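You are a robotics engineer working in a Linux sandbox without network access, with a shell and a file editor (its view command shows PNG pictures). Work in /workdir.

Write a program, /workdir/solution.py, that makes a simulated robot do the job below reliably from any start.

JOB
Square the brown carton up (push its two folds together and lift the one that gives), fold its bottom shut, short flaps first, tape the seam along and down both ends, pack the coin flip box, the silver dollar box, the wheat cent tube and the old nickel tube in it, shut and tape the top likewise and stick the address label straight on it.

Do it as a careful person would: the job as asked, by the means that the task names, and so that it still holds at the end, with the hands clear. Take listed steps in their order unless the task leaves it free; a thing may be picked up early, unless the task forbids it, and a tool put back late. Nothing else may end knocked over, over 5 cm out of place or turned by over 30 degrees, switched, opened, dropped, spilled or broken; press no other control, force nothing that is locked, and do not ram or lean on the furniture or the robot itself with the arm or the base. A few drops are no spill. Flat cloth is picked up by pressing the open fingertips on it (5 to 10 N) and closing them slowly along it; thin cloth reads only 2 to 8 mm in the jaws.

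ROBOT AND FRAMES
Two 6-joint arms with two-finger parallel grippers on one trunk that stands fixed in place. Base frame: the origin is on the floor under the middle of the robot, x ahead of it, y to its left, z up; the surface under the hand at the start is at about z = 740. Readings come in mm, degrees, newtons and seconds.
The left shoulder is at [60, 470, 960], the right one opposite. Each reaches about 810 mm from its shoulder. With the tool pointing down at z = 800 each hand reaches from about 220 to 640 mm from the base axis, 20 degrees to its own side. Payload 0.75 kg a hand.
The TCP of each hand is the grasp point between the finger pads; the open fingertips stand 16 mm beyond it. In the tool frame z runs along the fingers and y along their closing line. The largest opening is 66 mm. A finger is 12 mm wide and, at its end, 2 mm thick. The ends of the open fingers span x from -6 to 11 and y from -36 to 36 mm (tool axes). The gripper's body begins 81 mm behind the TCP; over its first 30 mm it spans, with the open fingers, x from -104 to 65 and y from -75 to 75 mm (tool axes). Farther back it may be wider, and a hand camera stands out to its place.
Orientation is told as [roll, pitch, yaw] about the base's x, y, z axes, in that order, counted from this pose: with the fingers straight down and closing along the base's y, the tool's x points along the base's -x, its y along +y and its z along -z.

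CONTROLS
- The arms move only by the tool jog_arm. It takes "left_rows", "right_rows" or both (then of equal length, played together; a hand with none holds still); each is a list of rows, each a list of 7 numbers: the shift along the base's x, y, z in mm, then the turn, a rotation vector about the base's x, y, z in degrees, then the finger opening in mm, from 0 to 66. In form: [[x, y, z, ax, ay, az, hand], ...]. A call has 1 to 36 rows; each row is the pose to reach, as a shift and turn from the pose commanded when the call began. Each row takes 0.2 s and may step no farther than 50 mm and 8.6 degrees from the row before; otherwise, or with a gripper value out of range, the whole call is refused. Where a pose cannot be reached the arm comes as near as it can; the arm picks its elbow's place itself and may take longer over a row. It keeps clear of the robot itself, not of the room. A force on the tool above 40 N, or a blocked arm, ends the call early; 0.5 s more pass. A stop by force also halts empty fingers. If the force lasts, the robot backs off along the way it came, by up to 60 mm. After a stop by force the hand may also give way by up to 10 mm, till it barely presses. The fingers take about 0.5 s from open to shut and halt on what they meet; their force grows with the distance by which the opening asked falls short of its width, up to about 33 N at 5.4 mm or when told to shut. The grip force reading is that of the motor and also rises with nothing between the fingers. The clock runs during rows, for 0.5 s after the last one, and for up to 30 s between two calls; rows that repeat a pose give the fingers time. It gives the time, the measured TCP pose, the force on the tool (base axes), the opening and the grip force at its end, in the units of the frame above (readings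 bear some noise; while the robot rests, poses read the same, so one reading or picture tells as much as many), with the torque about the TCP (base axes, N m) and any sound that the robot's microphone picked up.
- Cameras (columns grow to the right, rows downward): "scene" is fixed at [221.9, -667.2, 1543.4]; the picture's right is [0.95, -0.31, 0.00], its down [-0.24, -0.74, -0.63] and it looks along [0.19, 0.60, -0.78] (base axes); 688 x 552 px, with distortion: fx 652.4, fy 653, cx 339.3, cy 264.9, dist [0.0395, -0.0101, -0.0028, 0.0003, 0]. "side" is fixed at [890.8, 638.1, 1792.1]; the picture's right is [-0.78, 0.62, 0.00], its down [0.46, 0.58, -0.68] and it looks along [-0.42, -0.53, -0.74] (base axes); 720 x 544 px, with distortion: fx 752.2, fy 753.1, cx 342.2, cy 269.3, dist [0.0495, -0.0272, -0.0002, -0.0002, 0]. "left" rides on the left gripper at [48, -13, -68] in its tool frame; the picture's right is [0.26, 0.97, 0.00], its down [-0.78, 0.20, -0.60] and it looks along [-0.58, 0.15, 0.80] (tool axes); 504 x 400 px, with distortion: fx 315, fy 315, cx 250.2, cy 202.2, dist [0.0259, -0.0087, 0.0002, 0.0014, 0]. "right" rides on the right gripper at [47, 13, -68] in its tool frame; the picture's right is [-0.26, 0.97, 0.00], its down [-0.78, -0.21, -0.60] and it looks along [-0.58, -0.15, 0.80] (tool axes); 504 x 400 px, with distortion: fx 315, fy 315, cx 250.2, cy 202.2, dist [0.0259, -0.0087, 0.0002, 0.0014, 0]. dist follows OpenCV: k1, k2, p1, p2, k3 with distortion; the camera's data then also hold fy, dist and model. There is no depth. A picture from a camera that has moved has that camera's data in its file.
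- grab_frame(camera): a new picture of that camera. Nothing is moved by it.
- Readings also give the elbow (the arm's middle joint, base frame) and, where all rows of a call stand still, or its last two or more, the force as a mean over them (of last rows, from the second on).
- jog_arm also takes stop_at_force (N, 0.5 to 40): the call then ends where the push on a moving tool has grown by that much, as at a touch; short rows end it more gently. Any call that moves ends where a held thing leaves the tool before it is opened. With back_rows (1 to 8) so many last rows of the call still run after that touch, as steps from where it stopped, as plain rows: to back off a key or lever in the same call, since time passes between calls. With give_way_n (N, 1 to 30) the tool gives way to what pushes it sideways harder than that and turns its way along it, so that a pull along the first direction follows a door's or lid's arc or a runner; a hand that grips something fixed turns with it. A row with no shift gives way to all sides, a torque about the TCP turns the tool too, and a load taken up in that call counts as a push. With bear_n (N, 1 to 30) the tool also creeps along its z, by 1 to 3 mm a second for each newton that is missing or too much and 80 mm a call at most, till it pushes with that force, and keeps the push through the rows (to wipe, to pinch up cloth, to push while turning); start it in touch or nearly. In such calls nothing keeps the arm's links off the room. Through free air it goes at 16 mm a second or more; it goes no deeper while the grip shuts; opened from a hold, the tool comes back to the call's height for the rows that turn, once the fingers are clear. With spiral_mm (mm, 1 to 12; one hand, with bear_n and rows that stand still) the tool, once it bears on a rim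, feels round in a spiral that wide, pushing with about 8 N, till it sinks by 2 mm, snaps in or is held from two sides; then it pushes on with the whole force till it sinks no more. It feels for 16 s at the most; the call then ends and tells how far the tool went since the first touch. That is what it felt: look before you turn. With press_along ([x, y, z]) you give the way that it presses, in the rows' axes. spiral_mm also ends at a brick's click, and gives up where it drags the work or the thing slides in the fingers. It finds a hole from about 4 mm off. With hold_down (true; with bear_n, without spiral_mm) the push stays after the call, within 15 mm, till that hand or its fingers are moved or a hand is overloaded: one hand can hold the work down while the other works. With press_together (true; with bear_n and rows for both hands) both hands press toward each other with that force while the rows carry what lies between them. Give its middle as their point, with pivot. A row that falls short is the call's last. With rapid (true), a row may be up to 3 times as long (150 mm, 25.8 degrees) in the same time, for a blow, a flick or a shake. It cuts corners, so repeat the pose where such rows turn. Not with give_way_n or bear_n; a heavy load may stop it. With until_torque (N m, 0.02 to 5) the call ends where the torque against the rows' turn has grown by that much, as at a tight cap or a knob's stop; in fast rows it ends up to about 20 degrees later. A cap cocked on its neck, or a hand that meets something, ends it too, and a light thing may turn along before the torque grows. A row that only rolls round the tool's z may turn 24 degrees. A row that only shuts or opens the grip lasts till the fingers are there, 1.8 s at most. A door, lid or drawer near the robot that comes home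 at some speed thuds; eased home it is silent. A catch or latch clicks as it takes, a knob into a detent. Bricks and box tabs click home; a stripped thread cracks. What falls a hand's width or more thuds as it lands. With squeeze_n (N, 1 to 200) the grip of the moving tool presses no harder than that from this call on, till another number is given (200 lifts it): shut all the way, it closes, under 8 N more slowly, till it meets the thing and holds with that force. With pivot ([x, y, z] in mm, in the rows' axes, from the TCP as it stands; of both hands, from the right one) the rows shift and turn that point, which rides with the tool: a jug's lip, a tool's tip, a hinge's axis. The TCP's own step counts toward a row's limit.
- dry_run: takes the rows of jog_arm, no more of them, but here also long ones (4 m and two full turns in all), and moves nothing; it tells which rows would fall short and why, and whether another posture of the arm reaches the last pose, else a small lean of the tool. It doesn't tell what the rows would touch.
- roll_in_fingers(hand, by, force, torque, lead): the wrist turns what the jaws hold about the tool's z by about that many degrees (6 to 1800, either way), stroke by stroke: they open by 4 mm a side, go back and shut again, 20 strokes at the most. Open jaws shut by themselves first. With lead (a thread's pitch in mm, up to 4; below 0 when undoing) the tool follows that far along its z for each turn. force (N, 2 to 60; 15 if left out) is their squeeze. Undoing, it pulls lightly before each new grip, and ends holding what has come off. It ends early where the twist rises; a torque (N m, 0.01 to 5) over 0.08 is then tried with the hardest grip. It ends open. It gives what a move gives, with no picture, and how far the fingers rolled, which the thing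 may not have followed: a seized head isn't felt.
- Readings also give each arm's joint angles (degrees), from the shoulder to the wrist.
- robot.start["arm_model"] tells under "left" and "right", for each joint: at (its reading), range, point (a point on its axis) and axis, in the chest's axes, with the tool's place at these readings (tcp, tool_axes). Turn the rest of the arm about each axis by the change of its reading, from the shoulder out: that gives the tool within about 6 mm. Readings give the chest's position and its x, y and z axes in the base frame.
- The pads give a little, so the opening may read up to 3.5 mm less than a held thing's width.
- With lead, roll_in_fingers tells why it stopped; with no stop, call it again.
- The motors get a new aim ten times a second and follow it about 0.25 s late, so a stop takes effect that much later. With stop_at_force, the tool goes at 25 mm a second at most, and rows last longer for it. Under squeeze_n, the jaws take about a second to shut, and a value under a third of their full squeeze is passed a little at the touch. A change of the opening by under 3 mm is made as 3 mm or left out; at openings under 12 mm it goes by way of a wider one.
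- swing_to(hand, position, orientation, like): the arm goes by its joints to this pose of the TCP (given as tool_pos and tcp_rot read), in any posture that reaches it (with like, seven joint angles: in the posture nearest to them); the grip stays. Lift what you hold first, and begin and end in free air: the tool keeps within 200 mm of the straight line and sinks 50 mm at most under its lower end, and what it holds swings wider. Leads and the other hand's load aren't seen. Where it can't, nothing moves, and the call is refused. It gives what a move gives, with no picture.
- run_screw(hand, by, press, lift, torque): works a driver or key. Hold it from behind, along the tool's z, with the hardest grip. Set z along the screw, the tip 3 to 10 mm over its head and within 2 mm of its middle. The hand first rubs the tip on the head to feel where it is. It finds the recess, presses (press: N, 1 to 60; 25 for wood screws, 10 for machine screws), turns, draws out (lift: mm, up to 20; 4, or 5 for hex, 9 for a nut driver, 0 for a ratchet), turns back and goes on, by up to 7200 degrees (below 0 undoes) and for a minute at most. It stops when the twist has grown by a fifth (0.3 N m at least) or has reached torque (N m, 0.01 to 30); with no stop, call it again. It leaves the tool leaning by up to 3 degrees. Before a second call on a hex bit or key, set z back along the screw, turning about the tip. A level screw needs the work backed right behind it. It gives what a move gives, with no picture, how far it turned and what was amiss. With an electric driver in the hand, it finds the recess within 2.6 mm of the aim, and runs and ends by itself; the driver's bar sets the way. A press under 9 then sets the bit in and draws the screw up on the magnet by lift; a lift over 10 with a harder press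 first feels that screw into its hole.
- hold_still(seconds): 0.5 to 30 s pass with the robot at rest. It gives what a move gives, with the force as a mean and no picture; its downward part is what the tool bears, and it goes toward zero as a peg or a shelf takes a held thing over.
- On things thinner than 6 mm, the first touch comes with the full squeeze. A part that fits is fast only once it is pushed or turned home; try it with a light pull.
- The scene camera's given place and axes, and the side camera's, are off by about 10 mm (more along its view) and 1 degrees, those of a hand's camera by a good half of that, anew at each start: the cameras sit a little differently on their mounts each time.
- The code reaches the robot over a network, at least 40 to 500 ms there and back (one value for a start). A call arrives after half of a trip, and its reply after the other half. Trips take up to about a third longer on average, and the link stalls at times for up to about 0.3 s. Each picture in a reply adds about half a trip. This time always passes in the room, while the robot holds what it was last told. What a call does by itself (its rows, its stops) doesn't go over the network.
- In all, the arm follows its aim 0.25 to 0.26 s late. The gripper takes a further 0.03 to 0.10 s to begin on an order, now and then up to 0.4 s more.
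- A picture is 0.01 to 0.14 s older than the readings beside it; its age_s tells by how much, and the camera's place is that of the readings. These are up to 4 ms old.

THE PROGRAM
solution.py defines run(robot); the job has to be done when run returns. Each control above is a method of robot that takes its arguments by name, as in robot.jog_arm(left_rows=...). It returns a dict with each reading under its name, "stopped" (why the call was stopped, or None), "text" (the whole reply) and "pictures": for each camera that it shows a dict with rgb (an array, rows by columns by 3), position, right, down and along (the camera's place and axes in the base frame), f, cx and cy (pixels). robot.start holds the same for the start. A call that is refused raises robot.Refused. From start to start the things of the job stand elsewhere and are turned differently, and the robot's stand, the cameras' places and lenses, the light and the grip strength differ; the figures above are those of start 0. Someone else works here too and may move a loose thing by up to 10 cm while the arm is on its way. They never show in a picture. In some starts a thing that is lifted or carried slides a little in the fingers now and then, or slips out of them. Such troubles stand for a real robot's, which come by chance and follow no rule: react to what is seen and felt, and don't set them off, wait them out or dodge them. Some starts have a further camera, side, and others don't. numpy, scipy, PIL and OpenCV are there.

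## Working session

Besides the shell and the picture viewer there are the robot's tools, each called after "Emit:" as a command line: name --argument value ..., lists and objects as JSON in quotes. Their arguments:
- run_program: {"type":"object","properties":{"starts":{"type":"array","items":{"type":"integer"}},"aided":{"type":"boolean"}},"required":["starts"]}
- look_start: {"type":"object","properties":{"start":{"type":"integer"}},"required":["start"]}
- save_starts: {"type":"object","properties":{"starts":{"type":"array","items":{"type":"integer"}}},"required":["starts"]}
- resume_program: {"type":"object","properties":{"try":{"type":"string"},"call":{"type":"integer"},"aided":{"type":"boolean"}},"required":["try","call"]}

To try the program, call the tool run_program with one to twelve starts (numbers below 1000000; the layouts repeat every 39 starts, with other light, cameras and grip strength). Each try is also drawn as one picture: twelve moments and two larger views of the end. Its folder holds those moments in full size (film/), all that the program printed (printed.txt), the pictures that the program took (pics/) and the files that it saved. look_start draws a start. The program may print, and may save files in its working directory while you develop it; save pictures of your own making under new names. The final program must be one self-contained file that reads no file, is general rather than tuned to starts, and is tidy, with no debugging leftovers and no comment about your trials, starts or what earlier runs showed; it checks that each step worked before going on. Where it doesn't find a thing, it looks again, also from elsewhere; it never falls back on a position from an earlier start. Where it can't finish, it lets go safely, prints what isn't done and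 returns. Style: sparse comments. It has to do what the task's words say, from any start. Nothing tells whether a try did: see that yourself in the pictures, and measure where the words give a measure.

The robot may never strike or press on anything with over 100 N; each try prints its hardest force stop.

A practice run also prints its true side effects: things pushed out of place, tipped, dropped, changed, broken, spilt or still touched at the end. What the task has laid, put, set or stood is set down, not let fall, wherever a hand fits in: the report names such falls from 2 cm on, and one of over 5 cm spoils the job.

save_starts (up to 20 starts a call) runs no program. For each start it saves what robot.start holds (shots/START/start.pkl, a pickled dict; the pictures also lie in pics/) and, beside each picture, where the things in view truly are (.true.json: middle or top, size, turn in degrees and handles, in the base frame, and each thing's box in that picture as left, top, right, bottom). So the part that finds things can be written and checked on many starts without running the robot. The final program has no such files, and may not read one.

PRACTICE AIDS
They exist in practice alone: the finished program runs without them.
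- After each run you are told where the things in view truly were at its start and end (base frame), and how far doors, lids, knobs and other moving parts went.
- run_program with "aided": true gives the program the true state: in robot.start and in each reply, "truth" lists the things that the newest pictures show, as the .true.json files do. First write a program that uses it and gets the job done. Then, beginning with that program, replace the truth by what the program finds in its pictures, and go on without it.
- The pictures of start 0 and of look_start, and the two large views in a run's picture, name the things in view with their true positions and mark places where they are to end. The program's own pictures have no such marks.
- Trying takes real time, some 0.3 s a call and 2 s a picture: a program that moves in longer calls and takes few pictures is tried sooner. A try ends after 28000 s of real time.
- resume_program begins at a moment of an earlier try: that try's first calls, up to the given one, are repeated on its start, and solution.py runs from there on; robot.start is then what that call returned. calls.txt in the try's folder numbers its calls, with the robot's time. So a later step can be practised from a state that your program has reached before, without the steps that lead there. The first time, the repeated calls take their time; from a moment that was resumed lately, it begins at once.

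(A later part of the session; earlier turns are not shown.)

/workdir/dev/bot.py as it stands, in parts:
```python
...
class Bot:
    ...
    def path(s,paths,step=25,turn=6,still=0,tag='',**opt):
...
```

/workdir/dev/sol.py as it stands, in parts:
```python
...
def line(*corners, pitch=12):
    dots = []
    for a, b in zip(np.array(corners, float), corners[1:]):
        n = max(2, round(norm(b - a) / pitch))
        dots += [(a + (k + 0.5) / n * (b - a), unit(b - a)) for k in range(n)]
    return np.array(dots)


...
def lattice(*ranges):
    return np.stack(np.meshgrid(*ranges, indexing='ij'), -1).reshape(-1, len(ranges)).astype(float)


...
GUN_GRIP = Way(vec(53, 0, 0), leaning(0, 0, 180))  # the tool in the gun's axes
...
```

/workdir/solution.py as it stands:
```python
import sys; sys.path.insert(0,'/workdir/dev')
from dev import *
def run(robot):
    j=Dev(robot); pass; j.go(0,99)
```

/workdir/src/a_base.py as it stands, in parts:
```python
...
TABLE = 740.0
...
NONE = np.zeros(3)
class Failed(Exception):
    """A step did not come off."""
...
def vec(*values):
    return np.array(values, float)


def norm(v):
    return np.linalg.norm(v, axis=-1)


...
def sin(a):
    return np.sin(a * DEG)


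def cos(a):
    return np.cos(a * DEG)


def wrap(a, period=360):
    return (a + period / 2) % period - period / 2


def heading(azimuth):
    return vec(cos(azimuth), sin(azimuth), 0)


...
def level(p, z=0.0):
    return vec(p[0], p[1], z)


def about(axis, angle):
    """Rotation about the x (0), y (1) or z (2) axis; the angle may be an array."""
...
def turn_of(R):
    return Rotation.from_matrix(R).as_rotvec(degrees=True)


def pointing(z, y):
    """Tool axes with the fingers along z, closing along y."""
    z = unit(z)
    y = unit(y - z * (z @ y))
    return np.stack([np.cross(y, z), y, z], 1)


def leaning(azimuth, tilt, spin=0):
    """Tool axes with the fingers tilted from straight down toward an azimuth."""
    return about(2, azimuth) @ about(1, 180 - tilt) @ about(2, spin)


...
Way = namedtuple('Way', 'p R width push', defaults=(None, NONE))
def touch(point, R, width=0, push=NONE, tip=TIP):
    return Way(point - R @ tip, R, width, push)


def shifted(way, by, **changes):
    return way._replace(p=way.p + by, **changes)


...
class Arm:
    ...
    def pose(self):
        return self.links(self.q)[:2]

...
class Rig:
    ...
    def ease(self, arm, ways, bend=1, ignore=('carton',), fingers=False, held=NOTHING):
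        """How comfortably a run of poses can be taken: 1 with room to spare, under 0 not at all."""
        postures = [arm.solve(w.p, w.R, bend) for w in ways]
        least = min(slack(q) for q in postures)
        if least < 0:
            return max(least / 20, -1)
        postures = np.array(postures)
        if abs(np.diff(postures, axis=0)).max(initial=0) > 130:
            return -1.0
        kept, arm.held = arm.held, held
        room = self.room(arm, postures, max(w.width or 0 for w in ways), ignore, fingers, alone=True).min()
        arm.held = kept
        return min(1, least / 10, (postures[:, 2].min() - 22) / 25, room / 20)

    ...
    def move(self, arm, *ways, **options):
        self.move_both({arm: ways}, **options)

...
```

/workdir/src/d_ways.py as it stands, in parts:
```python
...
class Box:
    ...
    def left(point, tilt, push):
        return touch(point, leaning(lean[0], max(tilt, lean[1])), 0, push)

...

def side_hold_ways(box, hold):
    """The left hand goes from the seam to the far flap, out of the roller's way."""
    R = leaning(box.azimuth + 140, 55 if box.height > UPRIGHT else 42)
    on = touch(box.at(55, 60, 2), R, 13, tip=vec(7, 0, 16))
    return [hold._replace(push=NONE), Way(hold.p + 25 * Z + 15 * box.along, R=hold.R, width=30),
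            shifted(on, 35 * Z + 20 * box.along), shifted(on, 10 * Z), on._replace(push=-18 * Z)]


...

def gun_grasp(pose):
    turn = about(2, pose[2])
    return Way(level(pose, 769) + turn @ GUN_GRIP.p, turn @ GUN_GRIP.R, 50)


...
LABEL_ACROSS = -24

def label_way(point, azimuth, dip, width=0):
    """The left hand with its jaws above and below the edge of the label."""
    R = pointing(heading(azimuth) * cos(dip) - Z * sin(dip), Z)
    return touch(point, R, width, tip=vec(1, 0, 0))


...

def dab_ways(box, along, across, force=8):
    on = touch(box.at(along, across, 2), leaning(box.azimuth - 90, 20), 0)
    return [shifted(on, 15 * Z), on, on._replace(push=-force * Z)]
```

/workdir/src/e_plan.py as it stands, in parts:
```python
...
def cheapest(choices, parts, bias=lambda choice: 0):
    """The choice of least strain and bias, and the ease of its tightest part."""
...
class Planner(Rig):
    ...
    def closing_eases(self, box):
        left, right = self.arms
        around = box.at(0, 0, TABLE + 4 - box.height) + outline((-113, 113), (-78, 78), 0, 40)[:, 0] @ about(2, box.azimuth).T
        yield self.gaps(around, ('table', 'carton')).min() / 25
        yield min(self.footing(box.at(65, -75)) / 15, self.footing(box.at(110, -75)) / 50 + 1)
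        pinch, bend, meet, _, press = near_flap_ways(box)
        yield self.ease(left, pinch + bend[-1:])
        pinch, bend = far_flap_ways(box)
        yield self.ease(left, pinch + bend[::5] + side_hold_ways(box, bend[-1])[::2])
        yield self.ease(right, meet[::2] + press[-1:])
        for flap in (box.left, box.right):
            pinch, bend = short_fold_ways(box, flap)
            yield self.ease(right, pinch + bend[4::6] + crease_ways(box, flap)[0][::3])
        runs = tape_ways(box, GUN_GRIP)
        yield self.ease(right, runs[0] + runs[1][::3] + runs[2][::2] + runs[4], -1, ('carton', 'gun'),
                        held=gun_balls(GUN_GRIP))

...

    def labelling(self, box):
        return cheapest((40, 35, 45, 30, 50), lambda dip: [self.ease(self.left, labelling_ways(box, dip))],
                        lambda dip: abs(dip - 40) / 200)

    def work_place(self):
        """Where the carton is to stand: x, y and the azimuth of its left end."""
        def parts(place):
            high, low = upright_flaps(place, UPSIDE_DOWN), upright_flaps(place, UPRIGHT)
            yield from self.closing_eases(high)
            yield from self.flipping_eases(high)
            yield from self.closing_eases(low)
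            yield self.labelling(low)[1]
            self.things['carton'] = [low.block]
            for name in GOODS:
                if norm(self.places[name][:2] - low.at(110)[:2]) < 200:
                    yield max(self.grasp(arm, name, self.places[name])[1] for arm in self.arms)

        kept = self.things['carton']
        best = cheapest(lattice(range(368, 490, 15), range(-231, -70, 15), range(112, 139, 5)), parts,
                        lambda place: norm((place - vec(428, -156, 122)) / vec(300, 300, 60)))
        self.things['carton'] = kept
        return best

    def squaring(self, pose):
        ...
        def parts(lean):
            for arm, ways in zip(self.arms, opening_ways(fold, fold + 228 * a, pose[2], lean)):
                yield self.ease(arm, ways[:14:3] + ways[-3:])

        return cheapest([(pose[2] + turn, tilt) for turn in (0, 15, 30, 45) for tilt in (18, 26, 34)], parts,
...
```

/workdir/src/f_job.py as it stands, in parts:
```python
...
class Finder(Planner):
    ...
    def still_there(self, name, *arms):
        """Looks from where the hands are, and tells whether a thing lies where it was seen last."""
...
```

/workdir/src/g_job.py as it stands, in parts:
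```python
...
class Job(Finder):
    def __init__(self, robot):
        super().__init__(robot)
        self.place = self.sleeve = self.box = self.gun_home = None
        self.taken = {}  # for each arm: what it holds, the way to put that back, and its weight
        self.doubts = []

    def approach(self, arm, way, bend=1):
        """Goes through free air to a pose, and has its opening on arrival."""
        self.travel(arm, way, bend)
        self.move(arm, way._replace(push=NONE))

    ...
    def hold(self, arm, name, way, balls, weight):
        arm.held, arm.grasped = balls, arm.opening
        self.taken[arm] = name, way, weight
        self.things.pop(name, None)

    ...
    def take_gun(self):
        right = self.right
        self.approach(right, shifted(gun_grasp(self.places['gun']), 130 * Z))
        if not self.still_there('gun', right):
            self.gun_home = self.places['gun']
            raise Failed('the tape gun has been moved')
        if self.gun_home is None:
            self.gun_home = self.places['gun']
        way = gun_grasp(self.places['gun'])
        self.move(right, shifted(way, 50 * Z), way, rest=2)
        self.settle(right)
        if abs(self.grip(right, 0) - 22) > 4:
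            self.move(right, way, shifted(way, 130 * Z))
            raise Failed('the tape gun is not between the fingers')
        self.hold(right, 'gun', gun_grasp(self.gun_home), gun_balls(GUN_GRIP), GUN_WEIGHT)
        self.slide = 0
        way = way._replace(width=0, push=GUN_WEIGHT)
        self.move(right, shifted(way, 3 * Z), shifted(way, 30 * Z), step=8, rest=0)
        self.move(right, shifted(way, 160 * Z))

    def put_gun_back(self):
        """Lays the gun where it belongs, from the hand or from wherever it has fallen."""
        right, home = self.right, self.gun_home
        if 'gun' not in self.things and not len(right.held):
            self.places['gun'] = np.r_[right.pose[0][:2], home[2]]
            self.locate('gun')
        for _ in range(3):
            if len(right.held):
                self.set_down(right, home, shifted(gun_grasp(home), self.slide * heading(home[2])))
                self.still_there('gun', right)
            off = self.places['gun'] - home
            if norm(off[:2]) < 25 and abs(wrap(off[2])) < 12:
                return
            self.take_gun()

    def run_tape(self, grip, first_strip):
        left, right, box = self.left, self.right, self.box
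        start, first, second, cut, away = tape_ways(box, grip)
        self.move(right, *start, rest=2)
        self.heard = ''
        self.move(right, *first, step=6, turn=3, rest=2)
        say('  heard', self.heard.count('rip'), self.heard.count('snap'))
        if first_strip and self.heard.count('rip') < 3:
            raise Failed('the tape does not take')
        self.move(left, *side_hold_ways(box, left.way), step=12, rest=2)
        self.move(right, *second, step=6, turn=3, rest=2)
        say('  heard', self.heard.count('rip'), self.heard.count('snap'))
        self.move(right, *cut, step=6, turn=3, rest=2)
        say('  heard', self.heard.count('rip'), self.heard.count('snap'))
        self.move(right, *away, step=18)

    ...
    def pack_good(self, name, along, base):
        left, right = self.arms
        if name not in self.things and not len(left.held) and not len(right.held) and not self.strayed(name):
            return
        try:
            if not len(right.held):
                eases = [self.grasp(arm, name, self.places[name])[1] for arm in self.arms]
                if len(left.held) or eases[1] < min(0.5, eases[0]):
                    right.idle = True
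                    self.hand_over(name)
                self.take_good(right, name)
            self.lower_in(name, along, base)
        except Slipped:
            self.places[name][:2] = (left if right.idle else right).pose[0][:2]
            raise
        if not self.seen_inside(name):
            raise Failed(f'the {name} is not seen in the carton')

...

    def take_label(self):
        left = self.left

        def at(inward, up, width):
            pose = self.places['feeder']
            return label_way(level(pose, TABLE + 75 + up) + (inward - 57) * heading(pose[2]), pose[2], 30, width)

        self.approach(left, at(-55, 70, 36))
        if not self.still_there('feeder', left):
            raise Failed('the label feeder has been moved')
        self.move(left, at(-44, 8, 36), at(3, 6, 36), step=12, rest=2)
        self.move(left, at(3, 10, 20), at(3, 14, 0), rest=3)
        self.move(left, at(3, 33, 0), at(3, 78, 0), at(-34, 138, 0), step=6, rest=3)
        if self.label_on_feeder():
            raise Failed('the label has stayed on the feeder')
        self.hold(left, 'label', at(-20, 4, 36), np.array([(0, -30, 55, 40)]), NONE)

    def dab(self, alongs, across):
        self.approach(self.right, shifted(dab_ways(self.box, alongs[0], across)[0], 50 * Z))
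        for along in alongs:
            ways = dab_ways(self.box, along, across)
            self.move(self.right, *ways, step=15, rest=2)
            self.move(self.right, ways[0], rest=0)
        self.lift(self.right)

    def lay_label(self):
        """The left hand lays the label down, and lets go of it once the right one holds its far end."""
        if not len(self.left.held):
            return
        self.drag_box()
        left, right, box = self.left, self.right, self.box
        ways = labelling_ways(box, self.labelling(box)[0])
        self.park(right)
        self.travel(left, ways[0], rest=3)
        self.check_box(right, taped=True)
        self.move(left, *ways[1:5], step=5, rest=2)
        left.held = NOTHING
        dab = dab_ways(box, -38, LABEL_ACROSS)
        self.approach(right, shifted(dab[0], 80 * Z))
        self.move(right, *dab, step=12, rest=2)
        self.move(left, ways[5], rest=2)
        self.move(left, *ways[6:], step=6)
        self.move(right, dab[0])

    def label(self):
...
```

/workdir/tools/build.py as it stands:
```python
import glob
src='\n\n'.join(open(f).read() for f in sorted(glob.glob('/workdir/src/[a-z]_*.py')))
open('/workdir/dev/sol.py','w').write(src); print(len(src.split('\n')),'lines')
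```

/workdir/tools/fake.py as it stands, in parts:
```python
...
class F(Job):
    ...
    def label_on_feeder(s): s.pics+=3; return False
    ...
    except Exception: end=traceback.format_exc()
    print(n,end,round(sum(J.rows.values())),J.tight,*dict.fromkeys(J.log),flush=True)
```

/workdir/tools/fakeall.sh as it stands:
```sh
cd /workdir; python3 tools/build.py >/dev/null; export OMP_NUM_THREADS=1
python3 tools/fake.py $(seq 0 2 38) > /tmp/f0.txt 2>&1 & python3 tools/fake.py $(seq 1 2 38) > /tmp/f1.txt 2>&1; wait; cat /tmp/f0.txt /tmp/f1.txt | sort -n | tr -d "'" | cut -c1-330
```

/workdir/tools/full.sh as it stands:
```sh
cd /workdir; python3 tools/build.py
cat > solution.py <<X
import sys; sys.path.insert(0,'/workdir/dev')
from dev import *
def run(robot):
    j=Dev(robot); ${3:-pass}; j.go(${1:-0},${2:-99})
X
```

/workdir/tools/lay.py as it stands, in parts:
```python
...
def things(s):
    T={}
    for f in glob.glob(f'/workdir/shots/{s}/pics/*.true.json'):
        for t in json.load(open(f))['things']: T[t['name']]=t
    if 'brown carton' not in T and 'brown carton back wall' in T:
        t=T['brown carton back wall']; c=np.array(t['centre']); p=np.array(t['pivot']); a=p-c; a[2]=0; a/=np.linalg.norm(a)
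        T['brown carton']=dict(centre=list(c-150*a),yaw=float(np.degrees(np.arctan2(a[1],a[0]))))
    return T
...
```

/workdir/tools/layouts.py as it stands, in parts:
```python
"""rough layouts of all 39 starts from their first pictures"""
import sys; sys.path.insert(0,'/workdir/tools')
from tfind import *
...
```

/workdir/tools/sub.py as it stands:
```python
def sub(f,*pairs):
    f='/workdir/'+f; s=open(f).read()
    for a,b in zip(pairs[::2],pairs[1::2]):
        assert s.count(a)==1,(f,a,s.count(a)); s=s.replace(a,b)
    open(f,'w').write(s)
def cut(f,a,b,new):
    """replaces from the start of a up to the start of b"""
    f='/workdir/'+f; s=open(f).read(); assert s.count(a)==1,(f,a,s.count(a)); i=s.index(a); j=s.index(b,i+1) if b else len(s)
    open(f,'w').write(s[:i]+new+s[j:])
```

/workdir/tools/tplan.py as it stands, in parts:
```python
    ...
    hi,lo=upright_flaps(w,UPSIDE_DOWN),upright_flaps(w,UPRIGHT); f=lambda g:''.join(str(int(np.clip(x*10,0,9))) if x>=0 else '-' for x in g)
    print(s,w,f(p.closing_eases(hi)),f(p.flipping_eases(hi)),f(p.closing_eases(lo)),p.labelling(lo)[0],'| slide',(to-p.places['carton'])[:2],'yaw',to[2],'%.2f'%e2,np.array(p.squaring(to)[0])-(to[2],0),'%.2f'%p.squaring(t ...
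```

View /workdir/shots/12/pics/000_scene.png

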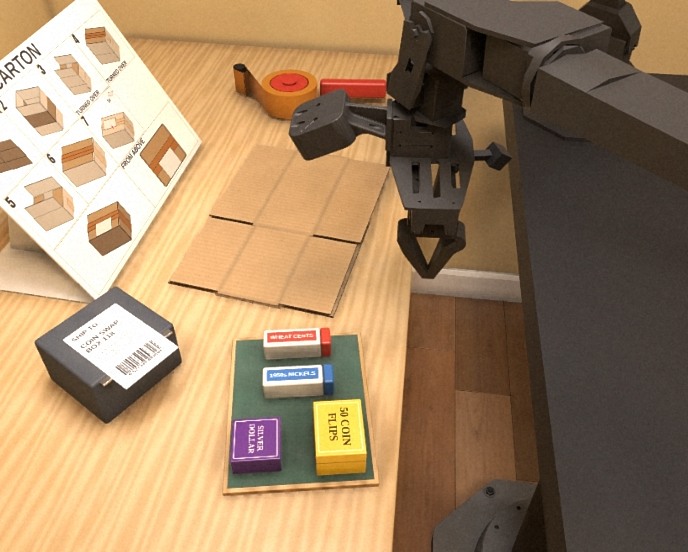

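```bash
cd /workdir; cat > /tmp/e.py <<'E'
import sys; sys.path.insert(0,'/workdir/tools')
from sub import *
A='src/a_base.py'; D='src/d_ways.py'; P='src/e_plan.py'; F='src/f_job.py'; G='src/g_job.py'
sub(A,"""        if abs(np.diff(postures, axis=0)).max(initial=0) > 130:
            return -1.0
""","""        if any(abs(a - b).max() > 100 + norm(turn_of(v.R @ w.R.T)) for a, b, v, w in zip(postures, postures[1:], ways, ways[1:])):
            return -1.0
""")
sub(D,"""def side_hold_ways(box, hold):""","def side_hold_ways(box, hold, along, turn):",
"leaning(box.azimuth + 140, 55 if","leaning(box.azimuth + turn, 55 if","box.at(55, 60, 2)","box.at(along, 60, 2)",
"""def gun_grasp(pose):
    turn = about(2, pose[2])
    return Way(level(pose, 769) + turn @ GUN_GRIP.p, turn @ GUN_GRIP.R, 50)
""","""def gun_grasp(pose, twist):
    return Way(level(pose, 769) + about(2, pose[2]) @ GUN_GRIP.p, about(2, pose[2] + twist) @ GUN_GRIP.R, 50)
""")
cut(D,"def label_way(","def dab_ways(",'''def label_way(point, azimuth, dip, twist, width):
    """The left hand with its jaws above and below the edge of the label, twisted about their closing line."""
    R = pointing(heading(azimuth) * cos(dip) - Z * sin(dip), Z) @ about(1, twist)
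    return touch(point, R, width, tip=vec(1, 0, 0))


def peeling_ways(feeder, twist):
    """Runs of the left hand: to the feeder, round the label's free end, shut on it, and up with it."""
    return [[label_way(level(feeder, TABLE + 75 + up) + (inward - 57) * heading(feeder[2]), feeder[2], 30, twist, width)
             for inward, up, width in run] for run in (((-55, 70, 36),), ((-44, 8, 36), (3, 6, 36)), ((3, 10, 20), (3, 14, 0)),
                                                       ((3, 33, 0), (3, 78, 0), (-34, 138, 0)))]


def labelling_ways(box, dip, twist):
    """The label hangs from the left hand, meets the carton with its free end, and is laid down from there."""
    return [label_way(box.at(along - 57, LABEL_ACROSS, up + 2), box.azimuth + 180, dip, twist, width) for along, up, width in (
        (75, 125, 0), (75, 86, 0), (90, 66, 0), (100, 45, 0), (105, 25, 0), (105, 25, 14), (130, 30, 14), (170, 80, 14))]


''')
sub(P,"""        yield self.ease(left, pinch + bend[::5] + side_hold_ways(box, bend[-1])[::2])
""","""        yield self.ease(left, pinch + bend[::5] + side_hold_ways(box, bend[-1], 70, 140)[::2])
""",
"""    def labelling(self, box):
        return cheapest((40, 35, 45, 30, 50), lambda dip: [self.ease(self.left, labelling_ways(box, dip))],
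                        lambda dip: abs(dip - 40) / 200)
""","""    def side_hold(self, box, hold):
        choice = cheapest(lattice((60, 72, 84), (140, 144, 148, 152)), lambda c: [self.ease(self.left, side_hold_ways(box, hold, *c))],
                          lambda c: c[0] / 200 + c[1] / 20)[0]
        return side_hold_ways(box, hold, *choice)

    def gun_way(self, pose):
        \"\"\"The grasp on the gun, twisted a little where the wrist cannot roll far enough.\"\"\"
        def parts(twist):
            way = gun_grasp(pose, twist)
            yield self.ease(self.right, [way, shifted(way, 160 * Z)], ignore=['gun'])

        return gun_grasp(pose, cheapest(range(-12, 13, 2), parts, lambda twist: abs(twist) / 14)[0])

    def peeling(self):
        \"\"\"How the left hand is twisted for taking the label.\"\"\"
        def parts(twist):
            yield self.ease(self.left, sum(peeling_ways(self.places['feeder'], twist), []), ignore=('feeder', 'carton'))

        return cheapest(range(-48, 49, 6), parts, lambda twist: abs(twist) / 50)[0]

    def labelling(self, box, twist):
        return cheapest((40, 35, 45, 30, 50), lambda dip: [self.ease(self.left, labelling_ways(box, dip, twist))],
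                        lambda dip: abs(dip - 40) / 200)
""","yield self.labelling(low)[1]","yield self.labelling(low, twist)[1]",
"        kept = self.things['carton']\n","        kept, twist = self.things['carton'], self.peeling()\n",
"""                yield self.ease(arm, ways[:14:3] + ways[-3:])
""","""                ways = ways[:14:3] + ways[-3:]
                yield self.ease(arm, ways)
                yield self.ease(arm, ways, ignore=('carton', 'table'), fingers=True) + 0.25
""")
sub(G,"*side_hold_ways(box, left.way)","*self.side_hold(box, left.way)",
"shifted(gun_grasp(self.places['gun']), 130 * Z)","shifted(self.gun_way(self.places['gun']), 130 * Z)",
"way = gun_grasp(self.places['gun'])","way = self.gun_way(self.places['gun'])",
"'gun', gun_grasp(self.gun_home),","'gun', self.gun_way(self.gun_home),",
"shifted(gun_grasp(home), self.slide","shifted(self.gun_way(home), self.slide",
"abs(wrap(off[2])) < 12:","abs(wrap(off[2])) < 18:",
"if len(left.held) or eases[1] < min(0.5, eases[0]):","if len(left.held) or eases[1] < np.clip(eases[0], 0.05, 0.5):",
"labelling_ways(box, self.labelling(box)[0])","labelling_ways(box, self.labelling(box, self.twist)[0], self.twist)",
"        self.doubts = []\n","        self.slide = self.twist = 0  # of the gun and of the label in the fingers\n        self.doubts = []\n")
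cut(G,"    def take_label(","    def dab(",'''    def take_label(self):
        left, self.twist = self.left, self.peeling()
        self.approach(left, peeling_ways(self.places['feeder'], self.twist)[0][0])
        if not self.still_there('feeder', left):
            raise Failed('the label feeder has been moved')
        _, reach, pinch, peel = peeling_ways(self.places['feeder'], self.twist)
        self.move(left, *reach, step=12, rest=2)
        self.move(left, *pinch, rest=3)
        self.move(left, *peel, step=6, rest=3)
        if self.label_on_feeder():
            raise Failed('the label has stayed on the feeder')
        self.hold(left, 'label', reach[-1], np.array([(0, -30, 55, 40)]), NONE)

''')
sub('tools/tplan.py',"p.labelling(lo)[0]","p.peeling(),p.labelling(lo,p.peeling())[0]")
sub('tools/fake.py',"round(sum(J.rows.values()))","round(sum(J.rows.values())),J.place,J.twist")
E
python3 /tmp/e.py; sh tools/fakeall.sh | sed 's/view_from>carton.lT/v/'
```

```text
0 ok 874 [ 428. -156.  117.] 0 {v: -12}
1 ok 907 [ 428. -171.  117.] 0 {v: -11, take_good>carton.lT: -13}
2 ok 901 [ 428. -171.  117.] 0 {open_sheet>wheat c.l: -10, v: -13}
3 ok 858 [ 428. -171.  117.] 0 {v: -6}
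4 ok 878 [ 428. -156.  117.] 0 {v: -15}
5 ok 901 [ 428. -156.  117.] 0 {v: -10}
6 ok 908 [ 428. -156.  117.] 0 {v: -8}
7 ok 854 [ 428. -156.  117.] -12 {v: -13}
8 ok 929 [ 428. -156.  117.] 0 {v: -7}
9 ok 855 [ 428. -171.  117.] 0 {v: -5}
10 ok 890 [ 428. -156.  117.] 0 {v: -8}
11 ok 881 [ 428. -156.  117.] 0 {v: -6}
12 ok 962 [ 443. -156.  117.] 12 {v: -5}
13 ok 904 [ 428. -156.  117.] 0 {v: -6}
14 ok 890 [ 428. -156.  117.] 0 {v: -9}
15 ok 881 [ 428. -156.  117.] 6 {v: -9}
16 ok 922 [ 428. -156.  117.] -24 {v: -12}
17 ok 891 [ 368. -171.  117.] 0 {v: -5}
18 ok 885 [ 428. -156.  117.] 0 {}
19 ok 877 [ 428. -156.  117.] 0 {v: -7}
20 ok 915 [ 428. -156.  117.] 0 {v: -9}
21 ok 922 [ 428. -156.  117.] 0 {v: -11}
22 ok 896 [ 428. -156.  117.] 0 {v: -12}
23 ok 906 [ 428. -156.  117.] 0 {v: -4}
24 ok 861 [ 428. -171.  117.] 0 {}
25 ok 891 [ 428. -156.  112.] 0 {v: -11}
26 ok 911 [ 428. -156.  117.] -18 {v: -4}
27 ok 906 [ 428. -156.  117.] 0 {v: -11}
28 ok 903 [ 428. -156.  117.] 0 {v: -10}
29 ok 882 [ 428. -156.  117.] 0 {v: -14}
30 ok 860 [ 428. -156.  117.] 0 {v: -7}
31 ok 901 [ 428. -156.  117.] 0 {v: -8}
32 ok 921 [ 428. -156.  117.] 0 {v: -5}
33 ok 898 [ 428. -156.  117.] 0 {v: -9}
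34 ok 902 [ 428. -156.  117.] 0 {v: -8}
35 ok 901 [ 428. -156.  117.] 0 {v: -7}
36 ok 907 [ 428. -156.  117.] -6 {v: -8}
37 ok 911 [ 428. -156.  117.] 0 {v: -9}
38 ok 903 [ 428. -156.  117.] 0 {}
```

```bash
cd /workdir; sh tools/full.sh
```

```text
2215 lines
```

Emit:
run_program --starts '[2,4]' --aided true

```text
start 2: the program ran to its end; ended at 1379 s after 724 calls; force stops 0; side effects: none; picture: runs/082_start2/film.png
truly, at the start (base frame, mm): brown carton middle [433.0, -208.0, 742.0], turned -92.0 degrees; coin flip box middle [340.0, 139.0, 768.0], turned 93.0 degrees; brown carton inside top [391.0, -207.0, 818.0], turned -92.0 degrees; silver dollar box middle [431.0, 145.0, 761.0], turned 93.0 degrees; wheat cent tube middle [391.0, -2.0, 762.0], turned 93.0 degrees; old nickel tube middle [388.0, 58.0, 762.0], turned 93.0 degrees; address label middle [543.0, 27.0, 815.0], turned -75.0 degrees; brown carton left bottom flap middle [352.0, -171.0, 748.0], turned to 0.0 degrees (shut 90.0, open 0.0); brown carton front bottom flap middle [347.0, -206.0, 742.0], turned to 0.0 degrees (shut 90.0, open 0.0); brown carton left wall middle [434.0, -173.0, 748.0], turned to 2.0 degrees (shut 90.0, open 0.0); goods board middle [387.0, 80.0, 744.0], turned 93.0 degrees; brown carton left top flap middle [517.0, -175.0, 748.0], turned to 0.0 degrees (shut 90.0, open 0.0); brown carton back bottom flap middle [343.0, -356.0, 751.0], turned to 0.0 degrees (shut 90.0, open 0.0); brown carton front top flap middle [520.0, -211.0, 742.0], turned to 0.0 degrees (shut 90.0, open 0.0); brown carton back wall middle [430.0, -358.0, 751.0], turned to 178.0 degrees (shut 90.0, open 0.0); brown carton right bottom flap middle [346.0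, -391.0, 744.0], turned to -0.0 degrees (shut 90.0, open 0.0)
truly, at the end (base frame, mm): brown carton middle [515.0, -166.0, 864.0], turned 117.0 degrees; coin flip box middle [340.0, 139.0, 768.0], turned 93.0 degrees; brown carton inside top [446.0, -201.0, 906.0], turned 117.0 degrees; silver dollar box middle [431.0, 145.0, 761.0], turned 93.0 degrees; wheat cent tube middle [391.0, -2.0, 762.0], turned 93.0 degrees; old nickel tube middle [388.0, 58.0, 762.0], turned 93.0 degrees; address label middle [543.0, 27.0, 815.0], turned -75.0 degrees; brown carton back bottom flap middle [365.0, -206.0, 950.0], turned to -1.4 degrees (shut 90.0, open 0.0); brown carton right bottom flap middle [391.0, -86.0, 946.0], turned to 0.0 degrees (shut 90.0, open 0.0); brown carton back wall middle [366.0, -205.0, 864.0], turned to 102.2 degrees (shut 90.0, open 0.0); brown carton left bottom flap middle [487.0, -275.0, 945.0], turned to 17.5 degrees (shut 90.0, open 0.0); brown carton front bottom flap middle [516.0, -166.0, 950.0], turned to -1.3 degrees (shut 90.0, open 0.0); brown carton right wall middle [391.0, -86.0, 864.0], turned to 77.8 degrees (shut 90.0, open 0.0); brown carton left wall middle [490.0, -286.0, 864.0], turned to 77.8 degrees (shut 90.0, open 0.0); brown carton back top flap middle [366.0, -205.0, 778.0], turned to -0.0 degrees (shut 90.0, open 0.0); brown carton right top flap middle [391.0, -86.0, 782.0], turned to 1.2 degrees (shut 90.0, open 0.0)
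truly, parts that move: brown carton left bottom flap turns from 90 (shut) to 0 (open) degrees: 0 at the start, -0.9 to 18.2 on the way, 17.5 at the end; brown carton front bottom flap turns from 90 (shut) to 0 (open) degrees: 0 at the start, -2.9 to 0.1 on the way, -1.3 at the end; brown carton left wall turns from 90 (shut) to 0 (open) degrees: 2 at the start, 2 to 135 on the way, 77.8 at the end; brown carton left top flap turns from 90 (shut) to 0 (open) degrees: 0 at the start, 0 to 0 on the way, 0 at the end; brown carton back bottom flap turns from 90 (shut) to 0 (open) degrees: 0 at the start, -2.1 to 2.7 on the way, -1.4 at the end; brown carton front top flap turns from 90 (shut) to 0 (open) degrees: 0 at the start, 0 to 1.4 on the way, 1.4 at the end; brown carton back wall turns from 90 (shut) to 0 (open) degrees: 178 at the start, 45 to 178 on the way, 102.2 at the end; brown carton right bottom flap turns from 90 (shut) to 0 (open) degrees: -0 at the start, -0 to -0 on the way, 0 at the end

start 4: the program ran to its end; ended at 854 s after 417 calls; force stops 0; side effects: swap carton back bottom is still touched; swap carton front bottom is still touched; tape gun is still touched; tape gun does not stay where it was left; picture: runs/082_start4/film.png
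truly, at the start (base frame, mm): brown carton middle [469.0, -101.0, 742.0], turned -85.0 degrees; coin flip box middle [380.0, 92.0, 768.0], turned -100.0 degrees; brown carton inside top [427.0, -104.0, 818.0], turned -85.0 degrees; silver dollar box middle [290.0, 108.0, 761.0], turned -100.0 degrees; wheat cent tube middle [362.0, 241.0, 762.0], turned -100.0 degrees; old nickel tube middle [352.0, 182.0, 762.0], turned -100.0 degrees; address label middle [576.0, 172.0, 815.0], turned -109.0 degrees; goods board middle [347.0, 161.0, 744.0], turned -100.0 degrees; brown carton front bottom flap middle [383.0, -108.0, 742.0], turned to 0.0 degrees (shut 90.0, open 0.0); brown carton left bottom flap middle [384.0, -73.0, 748.0], turned to 0.0 degrees (shut 90.0, open 0.0); label feeder middle [601.0, 164.0, 777.0], turned -109.0 degrees; brown carton back bottom flap middle [396.0, -257.0, 751.0], turned to 0.0 degrees (shut 90.0, open 0.0); brown carton left wall middle [466.0, -66.0, 748.0], turned to 2.0 degrees (shut 90.0, open 0.0); brown carton back wall middle [482.0, -250.0, 751.0], turned to 178.0 degrees (shut 90.0, open 0.0); brown carton left top flap middle [549.0, -59.0, 748.0], turned to 0.0 degrees (shut 90.0, open 0.0); brown carton front top flap middle [555.0, -94.0, 742.0], turned to 0.0 degrees (shut 90.0, open 0.0)
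truly, at the end (base frame, mm): brown carton middle [498.0, -99.0, 864.0], turned 114.0 degrees; coin flip box middle [380.0, 92.0, 768.0], turned -100.0 degrees; brown carton inside top [428.0, -131.0, 906.0], turned 114.0 degrees; silver dollar box middle [290.0, 108.0, 761.0], turned -100.0 degrees; wheat cent tube middle [362.0, 241.0, 762.0], turned -100.0 degrees; old nickel tube middle [352.0, 182.0, 762.0], turned -100.0 degrees; address label middle [576.0, 172.0, 815.0], turned -109.0 degrees; brown carton right bottom flap middle [395.0, -62.0, 908.0], turned to 90.9 degrees (shut 90.0, open 0.0); brown carton right wall middle [381.0, -26.0, 864.0], turned to 87.8 degrees (shut 90.0, open 0.0); red tape gun middle [573.0, -381.0, 1050.0], turned 54.0 degrees; brown carton back bottom flap middle [390.0, -142.0, 912.0], turned to 90.4 degrees (shut 90.0, open 0.0); brown carton front bottom flap middle [463.0, -115.0, 912.0], turned to 90.4 degrees (shut 90.0, open 0.0); brown carton back wall middle [356.0, -157.0, 864.0], turned to 92.2 degrees (shut 90.0, open 0.0); brown carton left bottom flap middle [458.0, -195.0, 907.0], turned to 92.5 degrees (shut 90.0, open 0.0); brown carton right top flap middle [381.0, -26.0, 781.0], turned to -0.0 degrees (shut 90.0, open 0.0); brown carton front top flap middle [497.0, -100.0, 778.0], turned to 0.9 degrees (shut 90.0, open 0.0)
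truly, parts that move: brown carton front bottom flap turns from 90 (shut) to 0 (open) degrees: 0 at the start, -2.1 to 90.4 on the way, 90.4 at the end; brown carton left bottom flap turns from 90 (shut) to 0 (open) degrees: 0 at the start, -1.2 to 153 on the way, 92.5 at the end; brown carton back bottom flap turns from 90 (shut) to 0 (open) degrees: 0 at the start, -1.7 to 90.4 on the way, 90.4 at the end; brown carton left wall turns from 90 (shut) to 0 (open) degrees: 2 at the start, 2 to 135 on the way, 87.9 at the end; brown carton back wall turns from 90 (shut) to 0 (open) degrees: 178 at the start, 45 to 178 on the way, 92.2 at the end; brown carton left top flap turns from 90 (shut) to 0 (open) degrees: 0 at the start, 0 to 0 on the way, -0 at the end; brown carton front top flap turns from 90 (shut) to 0 (open) degrees: 0 at the start, 0 to 1.1 on the way, 0.9 at the end; brown carton back top flap turns from 90 (shut) to 0 (open) degrees: 0 at the start, -2.6 to 1 on the way, 0.4 at the end
```

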